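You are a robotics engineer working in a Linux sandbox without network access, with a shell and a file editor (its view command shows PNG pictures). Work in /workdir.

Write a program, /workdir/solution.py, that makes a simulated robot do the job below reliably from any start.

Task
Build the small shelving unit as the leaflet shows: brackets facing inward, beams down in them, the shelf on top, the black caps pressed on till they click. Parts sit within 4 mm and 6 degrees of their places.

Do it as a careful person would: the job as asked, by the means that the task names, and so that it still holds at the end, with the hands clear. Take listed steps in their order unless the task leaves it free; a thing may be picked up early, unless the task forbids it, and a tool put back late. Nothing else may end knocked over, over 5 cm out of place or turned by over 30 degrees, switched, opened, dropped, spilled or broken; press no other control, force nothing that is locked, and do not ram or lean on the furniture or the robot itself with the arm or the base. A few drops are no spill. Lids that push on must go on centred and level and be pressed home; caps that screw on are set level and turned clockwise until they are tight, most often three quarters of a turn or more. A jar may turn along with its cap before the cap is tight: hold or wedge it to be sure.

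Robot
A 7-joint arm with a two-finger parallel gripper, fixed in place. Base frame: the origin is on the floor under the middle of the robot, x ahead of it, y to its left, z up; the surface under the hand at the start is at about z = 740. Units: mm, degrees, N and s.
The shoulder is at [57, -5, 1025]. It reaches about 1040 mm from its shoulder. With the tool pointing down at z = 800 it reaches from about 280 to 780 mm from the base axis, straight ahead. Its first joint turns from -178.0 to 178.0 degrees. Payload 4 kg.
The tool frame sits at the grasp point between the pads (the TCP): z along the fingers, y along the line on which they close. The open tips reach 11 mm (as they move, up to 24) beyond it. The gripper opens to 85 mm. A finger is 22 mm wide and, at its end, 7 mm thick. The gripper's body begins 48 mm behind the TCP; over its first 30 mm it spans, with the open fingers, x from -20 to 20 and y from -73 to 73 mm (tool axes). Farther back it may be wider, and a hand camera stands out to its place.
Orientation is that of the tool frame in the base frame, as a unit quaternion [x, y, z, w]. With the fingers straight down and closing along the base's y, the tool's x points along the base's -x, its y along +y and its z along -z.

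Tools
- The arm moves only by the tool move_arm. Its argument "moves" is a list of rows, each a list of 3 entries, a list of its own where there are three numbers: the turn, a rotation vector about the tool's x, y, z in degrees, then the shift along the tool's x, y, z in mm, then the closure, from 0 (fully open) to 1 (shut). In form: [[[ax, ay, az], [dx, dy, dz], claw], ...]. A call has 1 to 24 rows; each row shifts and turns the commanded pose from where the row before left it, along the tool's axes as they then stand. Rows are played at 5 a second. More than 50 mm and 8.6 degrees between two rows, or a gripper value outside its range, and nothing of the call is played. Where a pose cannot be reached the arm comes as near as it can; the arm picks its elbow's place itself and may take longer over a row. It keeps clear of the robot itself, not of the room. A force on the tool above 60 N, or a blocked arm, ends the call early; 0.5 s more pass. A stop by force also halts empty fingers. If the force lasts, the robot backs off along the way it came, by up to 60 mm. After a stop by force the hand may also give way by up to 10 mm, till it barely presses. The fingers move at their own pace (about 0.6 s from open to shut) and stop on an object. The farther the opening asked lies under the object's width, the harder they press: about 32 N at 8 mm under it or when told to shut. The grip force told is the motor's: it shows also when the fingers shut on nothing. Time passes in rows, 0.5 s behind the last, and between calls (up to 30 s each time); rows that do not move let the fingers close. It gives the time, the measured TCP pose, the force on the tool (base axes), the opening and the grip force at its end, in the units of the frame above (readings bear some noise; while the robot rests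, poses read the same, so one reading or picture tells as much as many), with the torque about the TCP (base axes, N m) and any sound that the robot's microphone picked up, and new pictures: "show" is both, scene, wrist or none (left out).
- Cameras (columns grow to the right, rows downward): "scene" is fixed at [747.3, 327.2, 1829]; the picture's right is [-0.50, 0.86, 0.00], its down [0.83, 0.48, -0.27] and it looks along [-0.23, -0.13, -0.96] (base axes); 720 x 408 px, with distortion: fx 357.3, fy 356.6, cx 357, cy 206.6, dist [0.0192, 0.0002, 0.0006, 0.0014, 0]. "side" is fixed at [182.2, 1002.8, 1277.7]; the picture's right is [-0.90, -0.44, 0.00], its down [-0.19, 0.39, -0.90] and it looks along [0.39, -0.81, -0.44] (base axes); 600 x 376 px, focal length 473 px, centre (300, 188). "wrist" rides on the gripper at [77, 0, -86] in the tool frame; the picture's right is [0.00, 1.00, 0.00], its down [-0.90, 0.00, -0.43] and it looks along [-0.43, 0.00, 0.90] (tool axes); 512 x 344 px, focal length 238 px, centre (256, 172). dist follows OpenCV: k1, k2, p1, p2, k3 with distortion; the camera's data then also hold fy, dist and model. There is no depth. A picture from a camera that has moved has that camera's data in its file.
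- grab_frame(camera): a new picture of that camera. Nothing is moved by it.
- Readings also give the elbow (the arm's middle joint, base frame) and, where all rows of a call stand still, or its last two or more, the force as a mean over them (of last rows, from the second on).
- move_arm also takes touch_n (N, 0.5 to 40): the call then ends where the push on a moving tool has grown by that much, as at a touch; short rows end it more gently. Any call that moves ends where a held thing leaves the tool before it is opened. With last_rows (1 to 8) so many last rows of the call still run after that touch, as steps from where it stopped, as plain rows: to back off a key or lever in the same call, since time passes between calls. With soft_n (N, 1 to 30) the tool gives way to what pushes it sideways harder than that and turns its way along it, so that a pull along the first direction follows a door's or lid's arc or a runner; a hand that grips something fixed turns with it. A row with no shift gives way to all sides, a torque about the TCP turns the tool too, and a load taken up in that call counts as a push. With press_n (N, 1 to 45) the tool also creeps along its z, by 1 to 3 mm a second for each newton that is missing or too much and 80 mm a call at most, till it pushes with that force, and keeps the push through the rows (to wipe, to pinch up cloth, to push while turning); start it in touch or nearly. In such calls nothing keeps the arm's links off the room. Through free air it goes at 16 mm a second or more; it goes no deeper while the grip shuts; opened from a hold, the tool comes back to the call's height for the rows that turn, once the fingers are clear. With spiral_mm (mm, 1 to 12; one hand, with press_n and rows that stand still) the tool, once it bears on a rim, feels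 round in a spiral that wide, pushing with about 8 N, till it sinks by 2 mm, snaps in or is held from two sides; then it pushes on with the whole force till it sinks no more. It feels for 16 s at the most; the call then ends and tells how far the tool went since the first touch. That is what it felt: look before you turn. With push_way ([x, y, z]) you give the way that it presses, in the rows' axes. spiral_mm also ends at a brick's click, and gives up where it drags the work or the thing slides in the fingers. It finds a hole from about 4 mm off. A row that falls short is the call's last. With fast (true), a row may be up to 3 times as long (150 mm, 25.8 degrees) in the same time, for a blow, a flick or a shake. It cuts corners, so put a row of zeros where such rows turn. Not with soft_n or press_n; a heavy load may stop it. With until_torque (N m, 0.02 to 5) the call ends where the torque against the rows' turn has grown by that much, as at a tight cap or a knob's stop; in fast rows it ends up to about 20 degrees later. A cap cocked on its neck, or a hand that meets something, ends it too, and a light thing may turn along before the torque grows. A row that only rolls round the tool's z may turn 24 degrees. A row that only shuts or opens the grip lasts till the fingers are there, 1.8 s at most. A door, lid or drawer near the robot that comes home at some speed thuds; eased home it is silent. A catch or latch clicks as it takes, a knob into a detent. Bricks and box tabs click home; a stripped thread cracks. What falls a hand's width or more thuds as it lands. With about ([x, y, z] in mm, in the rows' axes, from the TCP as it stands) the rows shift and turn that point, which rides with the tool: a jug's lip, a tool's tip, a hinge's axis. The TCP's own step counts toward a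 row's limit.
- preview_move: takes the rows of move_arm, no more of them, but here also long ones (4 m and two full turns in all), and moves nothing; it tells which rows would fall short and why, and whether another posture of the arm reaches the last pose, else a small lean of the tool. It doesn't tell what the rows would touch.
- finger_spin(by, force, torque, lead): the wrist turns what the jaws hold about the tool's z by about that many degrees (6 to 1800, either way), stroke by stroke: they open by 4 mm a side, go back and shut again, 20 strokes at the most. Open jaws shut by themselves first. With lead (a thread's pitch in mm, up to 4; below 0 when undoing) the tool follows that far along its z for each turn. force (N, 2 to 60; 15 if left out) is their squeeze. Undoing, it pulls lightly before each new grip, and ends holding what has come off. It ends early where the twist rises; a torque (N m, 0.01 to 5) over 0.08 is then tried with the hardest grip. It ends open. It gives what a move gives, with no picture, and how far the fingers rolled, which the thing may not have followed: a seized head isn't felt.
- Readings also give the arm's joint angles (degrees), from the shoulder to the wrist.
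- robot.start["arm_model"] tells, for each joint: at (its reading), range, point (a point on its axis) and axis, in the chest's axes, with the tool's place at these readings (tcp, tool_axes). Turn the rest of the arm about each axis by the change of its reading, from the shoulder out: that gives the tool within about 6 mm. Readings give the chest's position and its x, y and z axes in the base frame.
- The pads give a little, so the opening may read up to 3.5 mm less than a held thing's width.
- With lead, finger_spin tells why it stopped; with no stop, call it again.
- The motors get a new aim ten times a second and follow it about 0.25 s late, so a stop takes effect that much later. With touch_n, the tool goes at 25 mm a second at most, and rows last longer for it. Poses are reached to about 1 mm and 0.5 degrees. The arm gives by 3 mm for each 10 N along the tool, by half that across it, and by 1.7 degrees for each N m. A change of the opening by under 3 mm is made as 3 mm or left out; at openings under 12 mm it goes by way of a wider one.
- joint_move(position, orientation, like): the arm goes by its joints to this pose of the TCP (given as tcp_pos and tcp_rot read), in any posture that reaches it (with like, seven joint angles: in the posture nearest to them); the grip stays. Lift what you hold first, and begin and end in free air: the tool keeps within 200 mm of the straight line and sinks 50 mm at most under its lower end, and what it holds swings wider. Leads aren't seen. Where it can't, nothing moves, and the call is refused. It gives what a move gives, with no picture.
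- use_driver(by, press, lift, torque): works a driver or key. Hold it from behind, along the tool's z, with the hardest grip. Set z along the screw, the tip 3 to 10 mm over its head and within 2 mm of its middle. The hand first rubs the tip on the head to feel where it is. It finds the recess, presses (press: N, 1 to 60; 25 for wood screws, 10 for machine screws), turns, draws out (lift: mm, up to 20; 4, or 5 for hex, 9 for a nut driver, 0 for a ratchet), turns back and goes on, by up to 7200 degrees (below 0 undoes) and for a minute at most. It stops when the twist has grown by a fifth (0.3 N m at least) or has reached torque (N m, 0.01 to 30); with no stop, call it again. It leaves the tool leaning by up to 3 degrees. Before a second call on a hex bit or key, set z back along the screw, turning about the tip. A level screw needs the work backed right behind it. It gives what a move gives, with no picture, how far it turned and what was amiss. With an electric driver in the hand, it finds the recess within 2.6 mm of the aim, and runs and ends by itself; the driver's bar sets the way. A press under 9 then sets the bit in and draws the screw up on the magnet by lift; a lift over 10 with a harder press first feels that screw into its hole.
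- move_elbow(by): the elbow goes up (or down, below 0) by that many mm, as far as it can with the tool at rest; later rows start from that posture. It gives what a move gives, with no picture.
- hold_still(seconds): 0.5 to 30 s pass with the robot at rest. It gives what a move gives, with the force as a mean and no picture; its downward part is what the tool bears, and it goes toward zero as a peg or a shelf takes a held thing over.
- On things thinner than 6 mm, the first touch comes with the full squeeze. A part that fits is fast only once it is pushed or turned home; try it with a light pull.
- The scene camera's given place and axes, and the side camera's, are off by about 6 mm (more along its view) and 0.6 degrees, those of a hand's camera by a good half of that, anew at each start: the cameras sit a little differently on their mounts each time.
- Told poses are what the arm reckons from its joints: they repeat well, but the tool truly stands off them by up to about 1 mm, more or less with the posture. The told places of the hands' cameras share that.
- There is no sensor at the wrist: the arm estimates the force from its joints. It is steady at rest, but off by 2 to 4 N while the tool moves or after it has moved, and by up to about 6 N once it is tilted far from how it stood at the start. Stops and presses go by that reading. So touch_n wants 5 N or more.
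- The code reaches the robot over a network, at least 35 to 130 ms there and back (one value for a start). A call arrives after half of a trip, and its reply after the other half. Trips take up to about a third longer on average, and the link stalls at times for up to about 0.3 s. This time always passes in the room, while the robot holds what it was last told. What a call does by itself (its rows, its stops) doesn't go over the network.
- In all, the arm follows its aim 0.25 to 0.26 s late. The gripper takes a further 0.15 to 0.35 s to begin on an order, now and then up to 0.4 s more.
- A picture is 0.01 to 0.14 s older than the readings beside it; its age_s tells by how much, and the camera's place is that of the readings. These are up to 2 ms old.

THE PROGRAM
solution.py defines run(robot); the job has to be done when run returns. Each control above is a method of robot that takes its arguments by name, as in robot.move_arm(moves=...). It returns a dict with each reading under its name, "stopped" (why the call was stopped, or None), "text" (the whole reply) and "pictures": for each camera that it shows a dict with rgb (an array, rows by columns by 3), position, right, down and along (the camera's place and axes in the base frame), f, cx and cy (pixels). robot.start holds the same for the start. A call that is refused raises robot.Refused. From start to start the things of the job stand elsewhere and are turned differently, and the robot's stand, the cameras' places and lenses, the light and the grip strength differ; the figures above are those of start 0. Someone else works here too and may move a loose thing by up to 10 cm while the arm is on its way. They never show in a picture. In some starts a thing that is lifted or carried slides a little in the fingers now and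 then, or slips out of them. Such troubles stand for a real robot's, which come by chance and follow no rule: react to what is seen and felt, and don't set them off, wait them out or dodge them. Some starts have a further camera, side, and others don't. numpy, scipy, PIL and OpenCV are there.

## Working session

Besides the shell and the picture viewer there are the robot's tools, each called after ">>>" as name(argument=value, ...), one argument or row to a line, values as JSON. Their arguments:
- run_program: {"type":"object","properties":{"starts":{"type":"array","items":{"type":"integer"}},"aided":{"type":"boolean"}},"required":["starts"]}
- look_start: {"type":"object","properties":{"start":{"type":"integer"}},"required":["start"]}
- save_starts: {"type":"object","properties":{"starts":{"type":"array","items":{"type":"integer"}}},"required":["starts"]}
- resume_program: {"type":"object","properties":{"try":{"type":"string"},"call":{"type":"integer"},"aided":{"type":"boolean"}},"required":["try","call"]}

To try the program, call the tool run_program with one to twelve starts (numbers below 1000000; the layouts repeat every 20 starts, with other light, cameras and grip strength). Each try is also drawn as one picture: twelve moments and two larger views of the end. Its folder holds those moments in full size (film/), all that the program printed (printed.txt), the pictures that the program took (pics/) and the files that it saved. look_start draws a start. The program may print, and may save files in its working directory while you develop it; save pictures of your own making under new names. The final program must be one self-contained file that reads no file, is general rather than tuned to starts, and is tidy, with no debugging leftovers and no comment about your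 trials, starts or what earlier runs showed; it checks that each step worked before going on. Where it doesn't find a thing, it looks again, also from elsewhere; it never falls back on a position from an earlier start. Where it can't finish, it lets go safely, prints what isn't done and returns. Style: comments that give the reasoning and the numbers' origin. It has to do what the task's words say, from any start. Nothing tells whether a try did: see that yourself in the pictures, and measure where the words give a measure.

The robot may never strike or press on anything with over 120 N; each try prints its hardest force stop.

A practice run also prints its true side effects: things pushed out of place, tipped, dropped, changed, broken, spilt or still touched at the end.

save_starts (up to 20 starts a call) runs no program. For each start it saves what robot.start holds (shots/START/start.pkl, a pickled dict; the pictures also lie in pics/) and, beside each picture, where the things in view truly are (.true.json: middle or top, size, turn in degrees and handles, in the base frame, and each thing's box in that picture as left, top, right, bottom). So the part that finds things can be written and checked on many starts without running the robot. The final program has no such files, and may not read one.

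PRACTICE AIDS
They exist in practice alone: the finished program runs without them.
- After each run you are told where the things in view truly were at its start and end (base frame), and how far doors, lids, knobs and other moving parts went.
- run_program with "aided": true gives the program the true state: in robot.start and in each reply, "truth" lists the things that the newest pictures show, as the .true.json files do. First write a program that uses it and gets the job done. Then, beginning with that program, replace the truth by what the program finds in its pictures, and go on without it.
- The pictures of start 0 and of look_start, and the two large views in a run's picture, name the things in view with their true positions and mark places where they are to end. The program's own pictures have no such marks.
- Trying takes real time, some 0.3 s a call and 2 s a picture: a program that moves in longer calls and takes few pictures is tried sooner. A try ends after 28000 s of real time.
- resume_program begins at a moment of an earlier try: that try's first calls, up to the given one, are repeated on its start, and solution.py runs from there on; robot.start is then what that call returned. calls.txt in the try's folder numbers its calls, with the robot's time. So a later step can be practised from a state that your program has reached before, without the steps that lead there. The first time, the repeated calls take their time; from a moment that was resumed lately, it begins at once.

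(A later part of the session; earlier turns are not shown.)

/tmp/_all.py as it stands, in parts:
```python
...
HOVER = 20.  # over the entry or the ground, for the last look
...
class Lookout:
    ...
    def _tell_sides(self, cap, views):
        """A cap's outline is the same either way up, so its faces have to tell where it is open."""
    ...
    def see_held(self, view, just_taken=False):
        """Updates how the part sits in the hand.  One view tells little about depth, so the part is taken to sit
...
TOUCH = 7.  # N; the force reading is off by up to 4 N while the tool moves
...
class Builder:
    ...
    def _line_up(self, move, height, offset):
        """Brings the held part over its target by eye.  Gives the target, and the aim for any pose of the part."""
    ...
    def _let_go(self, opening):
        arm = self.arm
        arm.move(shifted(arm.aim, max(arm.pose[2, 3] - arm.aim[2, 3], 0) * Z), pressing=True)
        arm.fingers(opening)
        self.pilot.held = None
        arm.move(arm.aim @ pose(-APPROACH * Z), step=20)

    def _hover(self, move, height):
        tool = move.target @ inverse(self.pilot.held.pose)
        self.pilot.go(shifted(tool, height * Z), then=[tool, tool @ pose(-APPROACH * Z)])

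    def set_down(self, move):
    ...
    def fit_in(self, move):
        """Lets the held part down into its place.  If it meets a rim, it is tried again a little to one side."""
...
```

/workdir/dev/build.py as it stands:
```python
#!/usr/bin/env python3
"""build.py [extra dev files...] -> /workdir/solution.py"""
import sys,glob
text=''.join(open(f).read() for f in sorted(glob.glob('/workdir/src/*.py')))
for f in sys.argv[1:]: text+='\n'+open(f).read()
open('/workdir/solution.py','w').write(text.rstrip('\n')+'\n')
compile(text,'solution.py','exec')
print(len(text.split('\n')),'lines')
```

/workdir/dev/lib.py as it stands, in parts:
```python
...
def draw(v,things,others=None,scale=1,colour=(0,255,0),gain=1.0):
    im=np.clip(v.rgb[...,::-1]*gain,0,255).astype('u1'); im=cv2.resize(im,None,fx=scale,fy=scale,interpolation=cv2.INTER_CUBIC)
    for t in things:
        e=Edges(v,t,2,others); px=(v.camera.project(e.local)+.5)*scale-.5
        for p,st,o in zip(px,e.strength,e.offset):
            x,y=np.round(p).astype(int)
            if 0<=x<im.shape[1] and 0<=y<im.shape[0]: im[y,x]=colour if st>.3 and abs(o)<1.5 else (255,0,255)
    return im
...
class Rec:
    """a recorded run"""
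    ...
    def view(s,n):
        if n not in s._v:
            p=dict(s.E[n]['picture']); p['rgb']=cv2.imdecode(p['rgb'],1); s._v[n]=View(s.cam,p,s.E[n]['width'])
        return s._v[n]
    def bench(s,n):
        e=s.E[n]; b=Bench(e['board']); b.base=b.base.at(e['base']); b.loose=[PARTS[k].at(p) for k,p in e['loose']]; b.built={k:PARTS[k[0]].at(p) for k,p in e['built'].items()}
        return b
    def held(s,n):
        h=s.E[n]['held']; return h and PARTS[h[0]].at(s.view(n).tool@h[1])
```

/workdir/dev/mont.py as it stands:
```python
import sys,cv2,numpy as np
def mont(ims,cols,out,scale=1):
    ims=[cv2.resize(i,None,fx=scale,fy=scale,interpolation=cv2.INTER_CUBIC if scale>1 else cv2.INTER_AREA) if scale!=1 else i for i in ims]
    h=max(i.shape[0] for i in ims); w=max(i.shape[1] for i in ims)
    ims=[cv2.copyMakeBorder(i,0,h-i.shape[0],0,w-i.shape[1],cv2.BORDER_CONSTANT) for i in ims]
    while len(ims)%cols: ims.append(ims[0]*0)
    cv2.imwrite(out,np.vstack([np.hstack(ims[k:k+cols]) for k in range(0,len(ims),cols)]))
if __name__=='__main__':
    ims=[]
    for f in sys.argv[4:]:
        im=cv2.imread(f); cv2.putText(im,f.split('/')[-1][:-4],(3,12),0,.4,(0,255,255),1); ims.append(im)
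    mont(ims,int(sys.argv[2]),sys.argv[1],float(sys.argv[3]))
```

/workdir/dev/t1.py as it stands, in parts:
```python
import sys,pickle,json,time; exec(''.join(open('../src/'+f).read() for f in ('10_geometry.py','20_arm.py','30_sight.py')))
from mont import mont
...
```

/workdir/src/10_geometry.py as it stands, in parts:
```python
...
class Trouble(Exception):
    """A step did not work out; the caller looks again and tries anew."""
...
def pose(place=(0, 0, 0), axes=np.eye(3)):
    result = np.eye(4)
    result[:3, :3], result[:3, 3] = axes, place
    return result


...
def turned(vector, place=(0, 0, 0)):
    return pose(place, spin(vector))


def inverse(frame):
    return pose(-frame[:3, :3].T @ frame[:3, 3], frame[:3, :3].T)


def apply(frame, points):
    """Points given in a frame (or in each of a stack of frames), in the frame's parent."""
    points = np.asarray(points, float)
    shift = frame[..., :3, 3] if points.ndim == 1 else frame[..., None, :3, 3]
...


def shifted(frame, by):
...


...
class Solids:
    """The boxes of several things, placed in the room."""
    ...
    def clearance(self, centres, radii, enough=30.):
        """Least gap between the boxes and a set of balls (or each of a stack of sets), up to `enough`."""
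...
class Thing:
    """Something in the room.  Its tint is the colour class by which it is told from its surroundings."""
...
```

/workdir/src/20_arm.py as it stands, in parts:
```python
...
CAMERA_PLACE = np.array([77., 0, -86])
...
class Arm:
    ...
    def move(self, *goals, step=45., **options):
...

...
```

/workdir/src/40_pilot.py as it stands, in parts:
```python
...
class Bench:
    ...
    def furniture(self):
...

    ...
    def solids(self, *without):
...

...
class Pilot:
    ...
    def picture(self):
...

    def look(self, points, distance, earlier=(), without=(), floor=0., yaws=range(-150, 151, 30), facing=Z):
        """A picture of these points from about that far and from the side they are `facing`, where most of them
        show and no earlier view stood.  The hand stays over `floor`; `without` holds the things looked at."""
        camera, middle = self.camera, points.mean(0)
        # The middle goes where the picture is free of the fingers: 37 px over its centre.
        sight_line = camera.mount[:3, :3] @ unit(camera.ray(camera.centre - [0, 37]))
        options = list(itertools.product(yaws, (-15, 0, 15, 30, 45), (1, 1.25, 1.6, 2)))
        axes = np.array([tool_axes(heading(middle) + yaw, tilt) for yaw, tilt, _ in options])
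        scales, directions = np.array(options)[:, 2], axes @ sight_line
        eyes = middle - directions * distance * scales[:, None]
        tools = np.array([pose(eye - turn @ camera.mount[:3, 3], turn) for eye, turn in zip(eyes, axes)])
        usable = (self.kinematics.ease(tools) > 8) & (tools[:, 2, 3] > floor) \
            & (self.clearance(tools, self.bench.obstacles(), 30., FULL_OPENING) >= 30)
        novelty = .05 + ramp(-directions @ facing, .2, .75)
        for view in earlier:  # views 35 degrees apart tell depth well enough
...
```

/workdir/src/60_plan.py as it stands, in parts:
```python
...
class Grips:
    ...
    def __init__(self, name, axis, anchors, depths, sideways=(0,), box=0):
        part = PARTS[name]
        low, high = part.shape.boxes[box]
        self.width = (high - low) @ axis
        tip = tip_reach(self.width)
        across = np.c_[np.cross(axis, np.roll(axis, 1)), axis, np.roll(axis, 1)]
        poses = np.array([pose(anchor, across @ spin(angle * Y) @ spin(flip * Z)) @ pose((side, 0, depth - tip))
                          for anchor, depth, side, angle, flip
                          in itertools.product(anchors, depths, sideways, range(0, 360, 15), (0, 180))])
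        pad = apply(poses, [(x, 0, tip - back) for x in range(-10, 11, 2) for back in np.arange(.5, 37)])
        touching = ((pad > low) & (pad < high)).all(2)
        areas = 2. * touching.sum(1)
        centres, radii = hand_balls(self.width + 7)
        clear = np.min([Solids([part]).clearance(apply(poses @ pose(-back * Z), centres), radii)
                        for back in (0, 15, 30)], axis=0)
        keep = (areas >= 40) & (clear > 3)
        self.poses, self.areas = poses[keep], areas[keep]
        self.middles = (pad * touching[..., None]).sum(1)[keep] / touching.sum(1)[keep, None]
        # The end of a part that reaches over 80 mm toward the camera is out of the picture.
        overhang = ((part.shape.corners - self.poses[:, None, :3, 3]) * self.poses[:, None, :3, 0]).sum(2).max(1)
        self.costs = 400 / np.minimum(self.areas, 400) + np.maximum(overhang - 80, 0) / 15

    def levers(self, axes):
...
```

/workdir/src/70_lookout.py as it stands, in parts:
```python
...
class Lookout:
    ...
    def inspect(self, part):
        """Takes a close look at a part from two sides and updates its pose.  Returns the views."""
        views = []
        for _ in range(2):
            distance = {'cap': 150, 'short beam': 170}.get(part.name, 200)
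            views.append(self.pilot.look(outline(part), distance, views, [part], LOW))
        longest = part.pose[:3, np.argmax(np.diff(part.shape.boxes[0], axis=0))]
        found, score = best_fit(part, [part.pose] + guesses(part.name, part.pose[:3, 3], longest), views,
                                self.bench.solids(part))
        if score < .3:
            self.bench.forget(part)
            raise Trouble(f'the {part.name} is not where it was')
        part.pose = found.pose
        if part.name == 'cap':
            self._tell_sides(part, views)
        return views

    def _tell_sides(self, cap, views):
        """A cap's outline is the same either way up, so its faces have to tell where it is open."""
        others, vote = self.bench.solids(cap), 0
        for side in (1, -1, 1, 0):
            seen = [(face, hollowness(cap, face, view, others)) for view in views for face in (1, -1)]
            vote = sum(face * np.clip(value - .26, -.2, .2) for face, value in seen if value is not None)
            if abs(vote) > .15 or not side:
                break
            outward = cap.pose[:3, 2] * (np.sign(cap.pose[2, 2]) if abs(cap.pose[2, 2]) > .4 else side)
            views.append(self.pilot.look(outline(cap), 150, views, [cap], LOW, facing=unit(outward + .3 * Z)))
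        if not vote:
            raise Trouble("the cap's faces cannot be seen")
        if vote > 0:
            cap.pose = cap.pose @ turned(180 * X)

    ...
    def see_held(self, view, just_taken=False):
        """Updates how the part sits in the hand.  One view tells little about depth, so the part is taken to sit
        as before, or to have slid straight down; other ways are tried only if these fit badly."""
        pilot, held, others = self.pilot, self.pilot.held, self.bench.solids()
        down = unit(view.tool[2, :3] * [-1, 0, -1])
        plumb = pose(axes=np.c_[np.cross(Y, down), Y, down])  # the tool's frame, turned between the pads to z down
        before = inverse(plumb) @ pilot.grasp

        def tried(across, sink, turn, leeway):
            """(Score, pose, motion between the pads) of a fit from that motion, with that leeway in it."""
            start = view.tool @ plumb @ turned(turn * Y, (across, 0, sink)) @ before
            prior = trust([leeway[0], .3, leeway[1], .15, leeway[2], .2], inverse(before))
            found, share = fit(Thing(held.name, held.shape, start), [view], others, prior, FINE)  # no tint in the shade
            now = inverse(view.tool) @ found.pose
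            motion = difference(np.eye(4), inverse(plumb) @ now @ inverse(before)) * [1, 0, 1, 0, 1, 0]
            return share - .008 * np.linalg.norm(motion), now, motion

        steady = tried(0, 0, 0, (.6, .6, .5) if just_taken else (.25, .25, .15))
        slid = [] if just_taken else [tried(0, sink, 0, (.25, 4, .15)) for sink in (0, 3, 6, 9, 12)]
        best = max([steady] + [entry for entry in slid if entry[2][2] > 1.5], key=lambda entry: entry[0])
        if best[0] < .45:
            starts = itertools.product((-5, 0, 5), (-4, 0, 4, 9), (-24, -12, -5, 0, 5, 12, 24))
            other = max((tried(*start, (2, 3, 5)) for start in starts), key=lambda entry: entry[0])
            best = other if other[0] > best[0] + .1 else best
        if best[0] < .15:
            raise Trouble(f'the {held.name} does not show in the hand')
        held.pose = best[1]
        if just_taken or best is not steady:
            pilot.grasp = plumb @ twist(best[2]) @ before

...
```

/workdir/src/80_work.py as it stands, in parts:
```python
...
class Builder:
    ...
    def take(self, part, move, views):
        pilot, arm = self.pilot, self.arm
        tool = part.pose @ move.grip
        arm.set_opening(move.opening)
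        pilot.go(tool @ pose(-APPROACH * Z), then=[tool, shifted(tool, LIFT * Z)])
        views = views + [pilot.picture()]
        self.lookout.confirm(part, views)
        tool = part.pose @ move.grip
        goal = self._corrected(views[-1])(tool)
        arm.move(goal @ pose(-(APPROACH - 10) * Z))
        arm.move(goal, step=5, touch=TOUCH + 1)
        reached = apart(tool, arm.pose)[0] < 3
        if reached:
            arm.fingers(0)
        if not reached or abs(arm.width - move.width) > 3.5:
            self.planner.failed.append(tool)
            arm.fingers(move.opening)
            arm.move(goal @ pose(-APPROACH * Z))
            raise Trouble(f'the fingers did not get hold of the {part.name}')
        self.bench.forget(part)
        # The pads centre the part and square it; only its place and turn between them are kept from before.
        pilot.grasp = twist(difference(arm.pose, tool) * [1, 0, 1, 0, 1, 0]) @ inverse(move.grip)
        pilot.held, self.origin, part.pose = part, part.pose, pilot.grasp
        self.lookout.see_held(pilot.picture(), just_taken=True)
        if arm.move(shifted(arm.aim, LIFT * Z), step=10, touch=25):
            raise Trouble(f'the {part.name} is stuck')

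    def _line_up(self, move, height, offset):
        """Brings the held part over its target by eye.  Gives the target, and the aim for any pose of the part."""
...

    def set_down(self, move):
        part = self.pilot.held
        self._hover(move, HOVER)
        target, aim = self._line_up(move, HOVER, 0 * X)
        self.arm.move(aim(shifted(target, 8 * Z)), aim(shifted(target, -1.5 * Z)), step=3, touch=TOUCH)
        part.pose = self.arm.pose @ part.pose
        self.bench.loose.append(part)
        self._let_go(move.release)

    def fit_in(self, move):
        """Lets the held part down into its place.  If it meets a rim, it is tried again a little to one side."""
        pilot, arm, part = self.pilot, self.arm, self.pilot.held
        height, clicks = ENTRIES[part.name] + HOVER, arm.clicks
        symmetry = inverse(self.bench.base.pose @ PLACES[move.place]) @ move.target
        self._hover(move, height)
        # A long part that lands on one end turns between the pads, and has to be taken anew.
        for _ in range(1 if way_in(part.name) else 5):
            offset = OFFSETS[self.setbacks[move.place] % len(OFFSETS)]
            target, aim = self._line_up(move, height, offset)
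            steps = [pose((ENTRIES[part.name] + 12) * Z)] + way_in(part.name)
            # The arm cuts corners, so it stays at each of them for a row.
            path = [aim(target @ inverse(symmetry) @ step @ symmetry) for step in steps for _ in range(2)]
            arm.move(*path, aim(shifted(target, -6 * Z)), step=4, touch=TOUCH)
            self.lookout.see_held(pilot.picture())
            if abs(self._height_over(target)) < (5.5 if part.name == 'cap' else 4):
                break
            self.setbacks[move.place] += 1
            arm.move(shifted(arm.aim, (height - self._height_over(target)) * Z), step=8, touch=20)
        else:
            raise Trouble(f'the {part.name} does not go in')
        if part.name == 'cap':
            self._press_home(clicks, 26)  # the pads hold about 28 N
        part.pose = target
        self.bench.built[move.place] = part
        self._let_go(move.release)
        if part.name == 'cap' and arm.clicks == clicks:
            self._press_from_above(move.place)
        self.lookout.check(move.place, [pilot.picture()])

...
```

>>> run_program(
  starts=[20,27],
  aided=true,
)

```text
start 20: the program ran to its end; ended at 506 s after 276 calls; force stops 0; side effects: br long0 is still touched; picture: runs/014_start20/film.png
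truly, at the start (base frame, mm): shelving post middle [614.0, -85.0, 829.0], turned -90.0 degrees; shelving post middle [614.0, -141.0, 829.0], turned -90.0 degrees; shelving post middle [614.0, -197.0, 829.0], turned -90.0 degrees; shelving post middle [614.0, -253.0, 829.0], turned -90.0 degrees; long beam middle [676.0, 18.0, 746.0], turned -91.0 degrees; long beam middle [491.0, -165.0, 760.0], turned -90.0 degrees; short beam middle [445.0, -165.0, 760.0], turned -90.0 degrees; short beam middle [399.0, -165.0, 760.0], turned -90.0 degrees; steel shelf middle [563.0, 380.0, 776.0], turned -90.0 degrees; post cap middle [548.0, 544.0, 748.0], turned -152.0 degrees; post cap middle [449.0, 397.0, 757.0], turned 165.0 degrees; post cap middle [363.0, 93.0, 753.0], turned -97.0 degrees; post cap middle [391.0, 363.0, 757.0], turned 32.0 degrees; shelving base middle [513.0, 110.0, 766.0], turned -90.0 degrees; shelving kit board middle [513.0, 110.0, 751.0], turned -90.0 degrees
truly, at the end (base frame, mm): shelving post middle [570.0, 215.0, 837.0], turned -180.0 degrees; shelving post middle [456.0, 214.0, 837.0], turned -90.0 degrees; shelving post middle [569.0, 6.0, 837.0], turned 90.0 degrees; shelving post middle [456.0, 6.0, 837.0], turned 0.0 degrees; long beam middle [397.0, -346.0, 832.0], turned -90.0 degrees; long beam middle [491.0, -165.0, 760.0], turned -90.0 degrees; short beam middle [445.0, -165.0, 760.0], turned -90.0 degrees; short beam middle [399.0, -165.0, 760.0], turned -90.0 degrees; steel shelf middle [563.0, 380.0, 776.0], turned -90.0 degrees; post cap middle [548.0, 544.0, 748.0], turned -152.0 degrees; post cap middle [449.0, 397.0, 757.0], turned 165.0 degrees; post cap middle [362.0, 93.0, 753.0], turned -96.0 degrees; post cap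 middle [391.0, 363.0, 757.0], turned 32.0 degrees
Trying anew: the long beam does not show in the hand.
Trying anew: the long beam does not show in the hand.
Trying anew: the long beam does not show in the hand.
Trying anew: the long beam does not show in the hand.
Trying anew: the long beam does not show in the hand.
Trying anew: the long beam does not show in the hand.
Trying anew: the long beam does not show in the hand.
Trying anew: the long beam does not show in the hand.
Trying anew: the long beam does not show in the hand.
Trying anew: the long beam does not show in the hand.
Trying anew: the long beam does not show in the hand.
Trying anew: the long beam does not show in the hand.
Trying anew: the long beam does not show in the hand.
Trying anew: the long beam does not show in the hand.
Trying anew: the long beam does not show in the hand.
Stopped: the long beam does not show in the hand.
Not done: 2 x long beam, 2 x short beam, 1 x shelf, 4 x cap

start 27: the program ran to its end; ended at 1761 s after 951 calls; force stops 0; side effects: none; picture: runs/014_start27/film.png
truly, at the start (base frame, mm): shelving post middle [664.0, -35.0, 829.0], turned -90.0 degrees; shelving post middle [664.0, -91.0, 829.0], turned -90.0 degrees; shelving post middle [664.0, -147.0, 829.0], turned -90.0 degrees; shelving post middle [664.0, -203.0, 829.0], turned -90.0 degrees; long beam middle [428.0, 72.0, 760.0], turned 86.0 degrees; long beam middle [497.0, -226.0, 760.0], turned 10.0 degrees; short beam middle [532.0, -39.0, 760.0], turned -168.0 degrees; short beam middle [561.0, -119.0, 760.0], turned 16.0 degrees; steel shelf middle [613.0, 430.0, 776.0], turned -90.0 degrees; post cap middle [524.0, 598.0, 748.0], turned -17.0 degrees; post cap middle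 [460.0, 534.0, 757.0], turned 74.0 degrees; post cap middle [413.0, 357.0, 754.0], turned -109.0 degrees; post cap middle [430.0, 441.0, 757.0], turned -54.0 degrees; shelving base middle [563.0, 160.0, 766.0], turned -90.0 degrees; shelving kit board middle [563.0, 160.0, 751.0], turned -90.0 degrees
truly, at the end (base frame, mm): shelving post middle [620.0, 265.0, 837.0], turned 180.0 degrees; shelving post middle [507.0, 265.0, 837.0], turned -90.0 degrees; shelving post middle [620.0, 56.0, 837.0], turned 90.0 degrees; shelving post middle [506.0, 56.0, 837.0], turned 0.0 degrees; long beam middle [625.0, 160.0, 872.0], turned -90.0 degrees; long beam middle [501.0, 161.0, 872.0], turned 90.0 degrees; short beam middle [563.0, 270.0, 872.0], turned 0.0 degrees; short beam middle [562.0, 51.0, 872.0], turned 0.0 degrees; steel shelf middle [563.0, 161.0, 896.0], turned 90.0 degrees; post cap middle [449.0, 431.0, 761.0], turned 120.0 degrees; post cap middle [625.0, 50.0, 917.0], turned 0.0 degrees; post cap middle [625.0, 270.0, 917.0], turned 0.0 degrees; post cap middle [501.0, 270.0, 917.0], turned 0.0 degrees; shelving base middle [563.0, 160.0, 766.0], turned -90.0 degrees; shelving kit board middle [563.0, 160.0, 751.0], turned -90.0 degrees
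truly, parts that move: gift box right side turns from 90 (shut) to 0 (open) degrees: 0 at the start, 0 to 0 on the way, 0 at the end; gift box right lid wing turns from 90 (shut) to 0 (open) degrees: 0 at the start, 0 to 0 on the way, 0 at the end; gift box right front ear turns from 90 (shut) to 0 (open) degrees: -0 at the start, -0 to -0 on the way, -0 at the end; gift box right back ear turns from 90 (shut) to 0 (open) degrees: 0 at the start, 0 to 0 on the way, 0 at the end
Trying anew: the cap's faces cannot be seen.
Trying anew: the cap's faces cannot be seen.
Trying anew: the cap's faces cannot be seen.
Trying anew: the cap's faces cannot be seen.
Trying anew: the cap's faces cannot be seen.
Trying anew: the cap's faces cannot be seen.
Trying anew: the cap's faces cannot be seen.
Trying anew: the cap's faces cannot be seen.
Trying anew: the cap's faces cannot be seen.
Trying anew: the cap's faces cannot be seen.
Trying anew: the cap's faces cannot be seen.
Trying anew: the cap's faces cannot be seen.
Trying anew: the cap's faces cannot be seen.
Trying anew: the cap's faces cannot be seen.
Trying anew: the cap's faces cannot be seen.
Not done: 1 x cap
```

```bash
cd /workdir; grep -n "== long" -A14 runs/014_start20/log.txt | cut -c1-200 | head -20; echo; grep -v "check (" runs/014_start27/log.txt | cut -c1-180 | awk '/== cap/{c++} c>0' | head -120
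```

```text
55: 368.0 #177 v45 == long beam 
56- 387.3 #185 v47   inspect long beam 0.76 [162.9 -92.4  -3. ] x[ 0.03  1.   -0.  ] z[ 1.   -0.03  0.  ] | err [-0.9 -0.   0.3] tilt 90 yaw -91.0
57- 387.3 #185 v47   plan None lean 60>29 c9.3 open+8/22 grip [13.3 16.6  0. ] [-115.  -450.    91.5] x[ 0.  0. -1.] z[ 1. -0. -0.]
58- 394.1 #188 v48   confirm [ 0.5  0.   0.1 -0.   0.  -0. ] last view [107. 121.] | err [-0.8  0.5  0.3] tilt 90 yaw -91.0
59- 399.9 #193 v49   held 0.80 moved [ 0.1 -0.  -0.   0.   0.  -0. ] w 22.1 F [ 0.1 -0.1  1.4] | err [-0.8 -1.5  0.1] tilt 90 yaw -91.0
60- 413.1 #199 v50   held 0.81/0.95 moved [ 1.2 -0.   2.2 -0.   0.   0. ] w 22.1 F [ 1.6 -1.4  0.5] | err [-0.6 -0.5 -0.6] tilt 90 yaw 48.0
61- 414.9 #202 v51   held 0.95 moved [-0.  0.  0. -0.  0.  0.] w 22.1 F [ 1.8 -0.7  0.2] | err [-0.4 -0.5 -1. ] tilt 90 yaw 53.0
62- 417.4 #203 v51   let go
63- 446.6 #216 v53   inspect long beam 0.70 [-114.4 -449.7   91.5] x[ 0. -0. -1.] z[1.   0.05 0.  ] | err [-0.4 -0.2  0.7] tilt 90 yaw -90.0
64- 446.6 #216 v53   plan None lean 29>59 c5.2 open+22/22 grip [-24.2   0.   14. ] [-115. -480.    2.] x[ 1. -0. -0.] z[-0. -0.  1.]
65- 450.9 #219 v54   confirm [-0.   0.1  0.1  0.2  0.  -0. ] last view [17. 31.] | err [-0.3 -0.1  0.7] tilt 90 yaw -90.0
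66- 457.1 #224 v55   held 0.57 moved [-0.1 -0.  -0.  -0.   0.2 -0. ] w 11.9 F [2.4 0.7 1.6] | err [-0.2  0.4  0.7] tilt 90 yaw -16.0
67- 464.1 #228 v56   ! see_held the long beam does not show in the hand
68- 464.1 #228 v56   ! step the long beam does not show in the hand
69- 464.1 #228 v56 free hand

 611.8 #322 v80 == cap 
 620.7 #328 v82     hollow side 1 (up 0.8): 0.068
 620.7 #328 v82     hollow side 1 (up 0.8): 0.112
 620.7 #328 v82   inspect cap 0.59 [-149.4  196.5    4.9] x[ 0.76 -0.25  0.61] z[-0.58  0.19  0.79] | err [ 0.6 -0.6  0.7] tilt 41 yaw -108.0
 620.7 #328 v82   plan None lean 22>14 c3.4 open+22/22 grip [ 5.3  0.  19.8] [-115. -450.   -1.] x[-0.87 -0.5  -0.  ] z[-0.  0.  1.]
 627.2 #331 v83   confirm [-0.  -0.   0.  -0.  -0.1  0. ] last view [68. 75.] | err [ 0.6 -0.6  0.7] tilt 41 yaw -108.0
 633.3 #336 v84   held 0.96 moved [-0.8  0.  -0.6 -0.  -0.2  0. ] w 24.8 F [-0.2  0.9  0.4] | err [ 0.9 -1.4  1.1] tilt 41 yaw -108.0
 648.1 #342 v85   held 0.83 moved [-0.1 -0.  -0.   0.  -0.   0. ] w 24.8 F [ 1.4  0.7 -1.1] | err [-0.4 -0.1  0.7] tilt 4 yaw 121.0
 648.1 #343 v85     robot: stopped in row 8: the force on the tool changed by as much as was aske None F [1.2, 0.6, 1.3] w 24.8
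 651.0 #343 v85   let go
 661.8 #352 v87     hollow side 1 (up 1.0): 0.004
 661.8 #352 v87     hollow side 1 (up 1.0): 0.031
 661.8 #352 v87   inspect cap 0.63 [-115. -450.   -1.] x[-0.86 -0.5  -0.  ] z[-0. -0.  1.] | err [-0.1 -0.1  0.8] tilt 0 yaw 120.0
 661.8 #352 v87   plan ('cap', 0) lean 0>0 c1.4 open+22/22 grip [ 0.  0. 18.] 
 675.9 #357 v88   confirm [-0.1 -0.4  0.  -0.   0.  -0. ] last view [59. 75.] | err [-0.2  0.2  0.8] tilt 0 yaw 120.0
 682.0 #362 v89   held 0.84 moved [-0.1 -0.  -0.2  0.  -0.  -0. ] w 24.8 F [2.2 1.8 0.1] | err [-0.9  1.1  1.1] tilt 0 yaw 121.0
 690.3 #366 v90   held 0.84 moved [ 0.  0.  0. -0.  0.  0.] w 24.8 F [ 1.6  1.7 -1. ] | err [ 0.7 -0.2  0.8] tilt 0 yaw 0.0
 690.3 #366 v90   seat [0.73] [1.  0.1 0.  0. ] part [-0.1  0.1 28.1]
 690.3 #367 v90     robot: stopped in row 11: the force on the tool changed by as much as was ask None F [0.5, 1.1, -0.4] w 24.8
 694.7 #369 v91   held 0.83 moved [-0.  0. -0. -0. -0. -0.] w 24.8 F [ 0.7  1.5 -1.5] | err [ 0.8 -0.4  0.8] tilt 0 yaw 0.0
 694.7 #369 v91     height 1.0 F [ 0.7  1.5 -1.5]
 694.7 #369 v91     press from z 936.9
 698.2 #374 v91     robot:  snap F [0.1, 1.3, 13.1] w 24.8
 699.9 #375 v91     pressed 1 F [1.  2.4 0.8] z 935.7
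 699.9 #375 v91   let go
 704.7 #380 v92 == cap 
 714.0 #386 v94     hollow side 1 (up 1.0): 0.002
 714.0 #386 v94     hollow side 1 (up 1.0): 0.045
 714.0 #386 v94   inspect cap 0.69 [-132.7  280.3    8. ] x[0.81 0.58 0.  ] z[-0. -0.  1.] | err [ 0.5 -0.8  0.7] tilt 0 yaw -54.0
 714.0 #386 v94   plan ('cap', 1) lean 0>0 c1.7 open+22/22 grip [ 0.  0. 18.] 
 729.0 #391 v95   confirm [-0.1  0.2  0.   0.  -0.   0. ] last view [51. 75.] | err [ 0.3 -0.7  0.7] tilt 0 yaw -54.0
 735.2 #396 v96   held 0.67 moved [ 0.4 -0.   0.2 -0.   0.1  0. ] w 25.2 F [ 1.8  1.5 -2.3] | err [ 0.7 -1.1  0.8] tilt 1 yaw -55.0
 741.8 #400 v97   held 0.83 moved [ 0.1  0.   0.  -0.   0.   0. ] w 24.8 F [ 0.8  0.5 -0.5] | err [-0.2 -0.3  0.6] tilt 2 yaw 0.0
 741.8 #400 v97   seat [0.64] [-1.1 -0.9  0.   0. ] part [ 1.   1.7 28.9]
 743.9 #403 v98   held 0.84 moved [-0. -0. -0.  0. -0. -0.] w 24.8 F [ 1.1  1.1 -1.1] | err [-0.2 -0.5  0.1] tilt 2 yaw 0.0
 743.9 #403 v98   seat [0.67] [-1.1 -0.6 -0.   0. ] part [-0.  -0.7 27.3]
 743.9 #404 v98     robot: stopped in row 10: the force on the tool changed by as much as was ask None F [3.0, 0.9, 0.4] w 24.8
 747.9 #406 v99   held 0.81 moved [ 0.  0.  0. -0.  0.  0.] w 24.8 F [ 3.1  1.3 -0.5] | err [ 0.2 -0.8  0.9] tilt 2 yaw 0.0
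 747.9 #406 v99     height 0.8 F [ 3.1  1.3 -0.5]
 747.9 #406 v99     press from z 936.2
 750.6 #410 v99     robot:  snap F [1.5, 0.3, 14.4] w 24.8
 752.3 #411 v99     pressed 1 F [ 2.   0.9 -0.1] z 935.2
 752.3 #411 v99   let go
 757.1 #416 v100 == cap 
 781.6 #424 v102     hollow side 1 (up 1.0): 0.009
 781.6 #424 v102     hollow side 1 (up 1.0): 0.064
 781.6 #424 v102   inspect cap 0.68 [-103.4  373.9    8. ] x[-0.96  0.28 -0.  ] z[-0. -0.  1.] | err [-0.1 -0.3  0.7] tilt 0 yaw 74.0
 781.6 #424 v102   plan ('cap', 2) lean 0>0 c2.0 open+22/22 grip [ 0.  0. 18.] 
 789.1 #427 v103   confirm [-0.  -0.1  0.  -0.   0.  -0.1] last view [67. 75.] | err [-0.  -0.2  0.7] tilt 0 yaw 74.0
 795.3 #432 v104   held 0.84 moved [-0.3 -0.  -0.3 -0.  -0.1  0. ] w 24.8 F [ 1.4  2.6 -0.6] | err [-0.1 -0.5  0.5] tilt 0 yaw 74.0
 804.3 #436 v105   held 0.85 moved [-0.  0. -0.  0. -0. -0.] w 24.8 F [ 2.7  1.5 -1.9] | err [ 0.2 -0.2  0.3] tilt 0 yaw 0.0
 804.3 #436 v105   seat [0.7] [1.3 0.7 0.  0. ] part [-0.7 -0.5 27.5]
 804.3 #437 v105     robot: stopped in row 10: the force on the tool changed by as much as was ask None F [1.8, 2.5, 0.4] w 24.8
 808.3 #439 v106   held 0.82 moved [-0. -0. -0. -0.  0.  0.] w 24.8 F [1.9 2.5 0. ] | err [ 0.8 -0.4  1.1] tilt 0 yaw 0.0
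 808.3 #439 v106     height 1.2 F [1.9 2.5 0. ]
 808.3 #439 v106     press from z 936.4
 811.9 #444 v106     robot:  snap F [0.9, 2.5, 15.2] w 24.8
 813.5 #445 v106     pressed 1 F [ 2.6  2.7 -0.5] z 935.1
 813.5 #445 v106   let go
 818.3 #450 v107 == cap 
 835.1 #458 v109     hollow side 1 (up 1.0): 0.528
 835.1 #458 v109     hollow side 1 (up 1.0): 0.458
 835.1 #458 v109   inspect cap 0.73 [-39.1 437.5  -1. ] x[-0.3  -0.95 -0.  ] z[ 0.  0. -1.] | err [ 0.3 -0.8  0.7] tilt 180 yaw -17.0
 835.1 #458 v109   plan None lean 59>29 c5.9 open+22/22 grip [ 17.9   0.  -16.1] [-115.   270.    12.5] x[-0.  0.  1.] z[0.87 0.5  0.  ]
 856.8 #463 v110   confirm [ 0.1 -0.1 -0.   0.  -0.  -0.1] last view [64. 75.] | err [ 0.3 -0.9  0.7] tilt 180 yaw -17.0
 863.5 #468 v111   held 0.91 moved [-0.4  0.  -0.3 -0.  -0.2  0. ] w 24.8 F [4.2 0.  0.2] | err [ 0.6 -0.7  1. ] tilt 180 yaw -18.0
 880.3 #474 v112   held 0.82 moved [-0.1 -0.  -0.1  0.  -0.  -0. ] w 24.8 F [ 1.4 -0.1 -0.3] | err [-0.7 -1.3  0.8] tilt 90 yaw 120.0
 882.7 #475 v112   let go
 921.5 #497 v117   ! inspect the cap's faces cannot be seen
 921.5 #497 v117   ! step the cap's faces cannot be seen
 921.5 #497 v117 free hand
 923.4 #498 v117 audit
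 948.9 #512 v121 == cap 
 981.1 #529 v126   ! inspect the cap's faces cannot be seen
 981.1 #529 v126   ! step the cap's faces cannot be seen
 981.1 #529 v126 free hand
 983.0 #530 v126 audit
1008.5 #544 v130 == cap 
1040.4 #561 v135   ! inspect the cap's faces cannot be seen
1040.4 #561 v135   ! step the cap's faces cannot be seen
1040.4 #561 v135 free hand
1042.2 #562 v135 audit
1074.4 #582 v141   inspect short beam 0.60 [ -0.3 110.7 123. ] x[-1.  0. -0.] z[-0. -0.  1.] | err [-0.5  0.4  0.8] tilt 0 yaw 0.0
1074.4 #582 v141 == cap 
1100.3 #597 v146   ! inspect the cap's faces cannot be seen
1100.3 #597 v146   ! step the cap's faces cannot be seen
1100.3 #597 v146 free hand
1102.2 #598 v146 audit
1133.0 #613 v150 == cap 
1165.3 #630 v155   ! inspect the cap's faces cannot be seen
1165.3 #630 v155   ! step the cap's faces cannot be seen
1165.3 #630 v155 free hand
1167.3 #631 v155 audit
1192.4 #645 v159 == cap 
1225.0 #662 v164   ! inspect the cap's faces cannot be seen
1225.0 #662 v164   ! step the cap's faces cannot be seen
1225.0 #662 v164 free hand
1226.8 #663 v164 audit
1250.8 #677 v168 == cap 
1283.5 #694 v173   ! inspect the cap's faces cannot be seen
1283.5 #694 v173   ! step the cap's faces cannot be seen
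1283.5 #694 v173 free hand
1285.3 #695 v173 audit
1311.0 #709 v177 == cap 
1343.3 #726 v182   ! inspect the cap's faces cannot be seen
1343.3 #726 v182   ! step the cap's faces cannot be seen
1343.3 #726 v182 free hand
1345.2 #727 v182 audit
1370.7 #741 v186 == cap 
1403.6 #758 v191   ! inspect the cap's faces cannot be seen
1403.6 #758 v191   ! step the cap's faces cannot be seen
1403.6 #758 v191 free hand
1405.4 #759 v191 audit
1429.7 #773 v195 == cap 
1463.9 #790 v200   ! inspect the cap's faces cannot be seen
1463.9 #790 v200   ! step the cap's faces cannot be seen
1463.9 #790 v200 free hand
1465.7 #791 v200 audit
1490.3 #805 v204 == cap 
1522.6 #822 v209   ! inspect the cap's faces cannot be seen
```

```bash
cd /workdir; cat > dev/v.py <<'E'
from lib import *
# v.py run n n n ... : views with held/loose/built drawn
R=Rec(sys.argv[1]); ims=[]
for n in map(int,sys.argv[2:]):
    v=R.view(n); b=R.bench(n); h=R.held(n)
    T=b.loose+list(b.built.values())+([Thing(h.name,h.shape,h.pose)] if h else [])
    im=draw(v,T,Solids(b.furniture()+T),1); cv2.putText(im,f'v{n}',(3,12),0,.4,(0,255,255)); ims.append(im)
mont(ims,min(3,len(ims)),'v/a.png')
E
python3 dev/v.py 014_start20 53 54 55
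```

```text
(no output)
```

View /workdir/v/a.png

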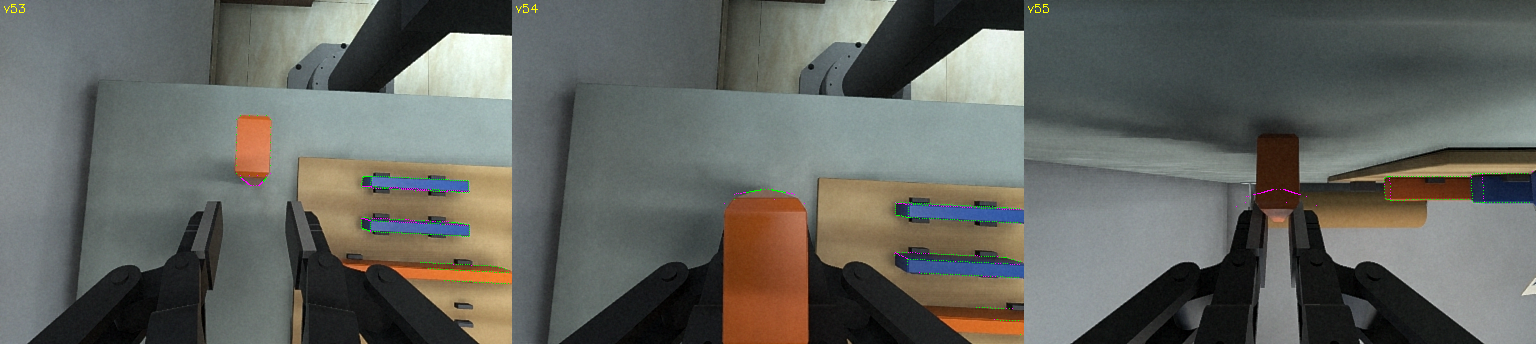

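```bash
cd /workdir; python3 - <<'E'
import sys; sys.path.insert(0,'/workdir/dev')
from lib import *
R=Rec('014_start20')
for n in (54,55,56,57):
    v=R.view(n); e=R.E[n]; h=e['held'][1]
    t=[t for t in e['truth'] if t['name']=='long beam']; t=min(t,key=lambda t:np.linalg.norm(t['centre']-v.tool[:3,3]))
    print(n,h[:3,3],h[:3,0],apply(inverse(v.tool),np.array(t['centre'])),t['tilt'],t['yaw'],t['centre'],'tool',v.tool[:3,3],v.tool[:3,2],v.width)
E
sed -n 222,230p runs/014_start20/calls.txt; sed -n 1,54p runs/014_start20/log.txt | cut -c1-170 | grep -v "seat\|plan\|let go"
```

```text
54 [-0.13  0.   28.63] [-0.5   0.    0.87] [-0.56 -0.43 29.13] 90 -16.0 [398.0, -339.0, 840.0] tool [ 412.01 -337.95  865.53] [-0.5  -0.02 -0.87] 11.9
55 [-0.07 -0.02 28.62] [-0.5   0.    0.87] [-13.03   0.15  57.26] 9 180.0 [428.0, -369.0, 769.0] tool [ 371.87 -369.15  786.28] [ 0.87  0.   -0.5 ] 11.9
56 [-0.07 -0.02 28.62] [-0.5   0.    0.87] [-21.56  -0.84  50.35] 66 -94.0 [400.0, -362.0, 835.0] tool [ 398.47 -355.68  889.39] [ 0.01 -0.5  -0.87] 12.5
57 [10.58  0.02 30.37] [-0.29 -0.    0.96] [-20.81  -0.94  49.8 ] 54 -90.0 [396.0, -347.0, 832.0] tool [ 395.69 -351.98  885.75] [-0.01 -0.3  -0.95] 11.9
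222 456.2 s move_arm
223 457.1 s move_arm
224 457.2 s grab_frame
225 459.4 s move_arm
226 463.1 s move_arm
227 464.1 s move_arm
228 464.1 s grab_frame
229 468.9 s move_arm
230 469.8 s move_arm
  50.2 #29 v9 base [512.3 110.4 749.3] -0.03 cam [ 0.44 -1.95  3.08 -0.43  0.22  0.1 ]
  73.3 #47 v15 survey [('post', 95, -190, 80), ('post', 95, -246, 80), ('post', 95, -302, 80), ('post', 95, -358, 80), ('shelf', 50, 270, 14), ('long ', 163, -92, -3), ('
  73.3 #47 v15 == post 
 116.7 #55 v17   inspect post 0.74 [  95.1 -190.    80. ] x[ 0.01 -1.    0.  ] z[-0.  0.  1.] | err [-1.2 -0.1  0.3] tilt 0 yaw -90.0
 134.3 #60 v18   confirm [-0.1 -0.   0.   0.  -0.  -0.4] last view [67. 82.] | err [-1.2 -0.   0.3] tilt 0 yaw -90.0
 140.4 #65 v19   held 0.83 moved [ 0.1 -0.1 -0.1  0.1  0.2 -0. ] w 18.2 F [ 1.5 -0.4  0.9] | err [-1.5  0.5  0.4] tilt 0 yaw -90.0
 158.9 #71 v20   held 0.78/0.83 moved [-0.   0.1  1.5 -0.  -0.   0. ] w 18.2 F [3.3 0.3 0.3] | err [-1.1  0.5  1. ] tilt 0 yaw -180.0
 160.8 #74 v21   held 0.85 moved [-0.   0.  -0.1 -0.  -0.   0. ] w 18.2 F [2.9 0.  0. ] | err [-0.4  0.4  0.5] tilt 0 yaw -180.0
 160.8 #75 v21     robot: stopped in row 15: the force on the tool changed by as much as was ask None F [3.0, -0.4, 1.8] w 18.2
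 165.7 #77 v22   held 0.74 moved [ 0. -0.  0.  0.  0. -0.] w 18.2 F [ 3.1 -0.4  1.8] | err [-1.1  0.7  0.5] tilt 0 yaw -180.0
 165.7 #77 v22     height -0.0 F [ 3.1 -0.4  1.8]
 170.4 #82 v23   check ('post', 0) [0.69] | err [-1.2  0.5  0.3] tilt 0 yaw -180.0
 170.4 #82 v23 == post 
 179.6 #88 v25   inspect post 0.75 [  95.1 -245.4   80. ] x[ 0. -1.  0.] z[-0.  0.  1.] | err [-1.2  0.5  0.3] tilt 0 yaw -90.0
 197.7 #93 v26   confirm [ 0.2 -0.1  0.   0.  -0.   0.4] last view [63. 83.] | err [-1.3  0.3  0.3] tilt 0 yaw -90.0
 203.7 #98 v27   held 0.83 moved [ 0.  -0.  -0.2  0.   0.2  0. ] w 18.2 F [ 0.4 -0.5  0.7] | err [-1.3  0.2  0.5] tilt 0 yaw -90.0
 226.6 #104 v28   held 0.79 moved [ 0.   0.1 -0.  -0.   0.   0. ] w 18.2 F [ 2.1 -0.1 -0.7] | err [-0.9  0.4  0.9] tilt 0 yaw -90.0
 226.6 #105 v28     robot: stopped in row 15: the force on the tool changed by as much as was ask None F [1.5, 0.2, 1.7] w 18.2
 231.4 #107 v29   held 0.78 moved [-0.  0. -0. -0.  0.  0.] w 18.2 F [1.4 0.1 1.8] | err [-0.5 -0.2  0.7] tilt 0 yaw -90.0
 231.4 #107 v29     height 0.2 F [1.4 0.1 1.8]
 235.9 #112 v30   check ('post', 1) [0.66] | err [-0.1  0.9  0.4] tilt 0 yaw -90.0
 235.9 #112 v30 == post 
 272.6 #122 v32   inspect post 0.71 [  95.4 -301.5   80. ] x[-0.01 -1.    0.  ] z[-0.  0.  1.] | err [-1.1  0.3  0.3] tilt 0 yaw -90.0
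 291.5 #127 v33   confirm [ 0.2 -0.   0.  -0.   0.   0.7] last view [65. 83.] | err [-1.1  0.2  0.3] tilt 0 yaw -90.0
 297.2 #132 v34   held 0.81 moved [ 0.2 -0.1 -0.   0.1  0.2 -0. ] w 18.2 F [ 0.7 -0.1  0.4] | err [-1.1  0.4  0.4] tilt 0 yaw -90.0
 312.5 #138 v35   held 0.86 moved [-0.   0.1 -0.  -0.  -0.   0. ] w 18.2 F [ 2.1 -0.1  0.7] | err [-0.4  0.2  0.4] tilt 0 yaw 90.0
 314.3 #141 v36   held 0.88 moved [ 0.1 -0.   0.1  0.  -0.  -0. ] w 18.2 F [1.6 0.3 0. ] | err [-0.8 -0.2  0. ] tilt 0 yaw 90.0
 314.3 #142 v36     robot: stopped in row 14: the force on the tool changed by as much as was ask None F [1.4, -0.5, -0.1] w 18.2
 319.0 #144 v37   held 0.77 moved [-0.   0.  -0.1 -0.   0.   0. ] w 18.2 F [ 1.4 -0.7 -0.3] | err [-0.6 -0.2  0.8] tilt 0 yaw 90.0
 319.0 #144 v37     height 0.1 F [ 1.4 -0.7 -0.3]
 323.8 #149 v38   check ('post', 2) [0.74] | err [0.2 0.8 0.3] tilt 0 yaw 90.0
 323.8 #149 v38 == post 
 331.0 #155 v40   inspect post 0.73 [  95.6 -357.7   80. ] x[-0. -1.  0.] z[-0.  0.  1.] | err [-0.8  0.1  0.2] tilt 0 yaw -90.0
 346.2 #160 v41   confirm [-0.  -0.1  0.  -0.  -0.  -0. ] last view [62. 83.] | err [-0.9  0.2  0.3] tilt 0 yaw -90.0
 352.1 #165 v42   held 0.79 moved [ 0.1  0.1 -0.1 -0.1  0.1  0. ] w 18.2 F [ 2.1 -0.5  1.5] | err [-1.   0.5  0.6] tilt 0 yaw -90.0
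 358.4 #169 v43   held 0.65 moved [ 0.  -0.1 -0.   0.   0.  -0. ] w 18.2 F [ 1.8 -0.3  0.1] | err [-0.3  0.2  0.6] tilt 0 yaw 0.0
 358.4 #170 v43     robot: stopped in row 15: the force on the tool changed by as much as was ask None F [2.5, 0.2, 2.1] w 18.2
 363.2 #172 v44   held 0.63 moved [-0. -0. -0.  0. -0. -0.] w 18.2 F [3.4 0.6 1.5] | err [-0.2 -0.1  0.5] tilt 0 yaw 0.0
 363.2 #172 v44     height 0.1 F [3.4 0.6 1.5]
 368.0 #177 v45   check ('post', 3) [0.66] | err [-0.5 -0.3  0.3] tilt 0 yaw 0.0
```

```bash
cd /workdir; cat > dev/ed.py <<'E'
def sub(f,a,b):
    s=open(f).read(); assert s.count(a)==1,(f,a,s.count(a)); open(f,'w').write(s.replace(a,b))
def between(f,a,b,new):
    s=open(f).read(); i=s.index(a); j=s.index(b,i); open(f,'w').write(s[:i]+new+s[j:])
G,A,S,P,F,L,K,W=['/workdir/src/'+n+'.py' for n in ('10_geometry','20_arm','30_sight','40_pilot','50_search','60_plan','70_lookout','80_work')]
E
python3 - <<'E'
import sys; sys.path.insert(0,'dev')
from ed import *
sub(K,"starts = itertools.product((-5, 0, 5), (-4, 0, 4, 9), (-24, -12, -5, 0, 5, 12, 24))","starts = itertools.product((-6, 0, 6), range(-4, 41, 6), (-24, -12, -5, 0, 5, 12, 24))")
sub(K,"return share - .008 * np.linalg.norm(motion), now, motion","return share - min(.008 * np.linalg.norm(motion), .1), now, motion")
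sub(K,'''        others, vote = self.bench.solids(cap), 0
''','''        others, vote = self.bench.solids(cap), 0
''')
sub(K,'''        if not vote:
            raise Trouble("the cap's faces cannot be seen")
''','')
sub(K,'''        part.pose = found.pose
        if part.name == 'cap':
            self._tell_sides(part, views)
''','''        top, part.pose = part.pose[:3, 2], found.pose
        if part.name == 'cap':
            part.pose = part.pose @ turned(180 * X * (part.pose[:3, 2] @ top < 0))  # as before, till seen otherwise
            self._tell_sides(part, views)
''')
sub(P,"itertools.product(yaws, (-15, 0, 15, 30, 45), (1, 1.25, 1.6, 2))","itertools.product(yaws, range(-15, 46, 15) if facing is Z else range(-45, 76, 15),\n                                         (1, 1.25, 1.6, 2))")
sub(L,'''        self.costs = 400 / np.minimum(self.areas, 400) + np.maximum(overhang - 80, 0) / 15
''','''        crowding = 70 - Solids([part]).clearance(apply(self.poses, CAMERA_PLACE[None]), 0., 70.)
        self.costs = 400 / np.minimum(self.areas, 400) + np.maximum(overhang - 80, 0) / 15 + crowding / 20
''')
sub(L,"# The end of a part that reaches over 80 mm toward the camera is out of the picture.","# The end of a part that reaches over 80 mm toward the camera is out of the picture; one near it fills it.")
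sub(W,'''            raise Trouble(f'the {part.name} is stuck')
''','''            raise Trouble(f'the {part.name} is stuck')
        self.lookout.see_held(pilot.picture())
''')
between(W,'    def set_down(','    def fit_in(','''    def set_down(self, move):
        """Puts the held part on the ground.  That is done by touch, so it works even if the part cannot be made out."""
        arm, part = self.arm, self.pilot.held
        self._hover(move, HOVER)
        with contextlib.suppress(Trouble):
            self._line_up(move, HOVER, 0 * X)
        bottoms = [apply(at, part.shape.corners)[:, 2].min() for at in (arm.pose @ part.pose, move.target)]
        arm.move(shifted(arm.aim, (bottoms[1] - bottoms[0] - 1.5) * Z), step=3, touch=TOUCH)
        if arm.width > 4:
            part.pose = arm.pose @ part.pose
            self.bench.loose.append(part)
        self._let_go(move.release)

''')
E
python3 dev/build.py dev/rec.py; grep -n "CAMERA_PLACE" src/*
```

```text
1891 lines
src/20_arm.py:4:CAMERA_PLACE = np.array([77., 0, -86])
src/60_plan.py:64:        crowding = 70 - Solids([part]).clearance(apply(self.poses, CAMERA_PLACE[None]), 0., 70.)
```

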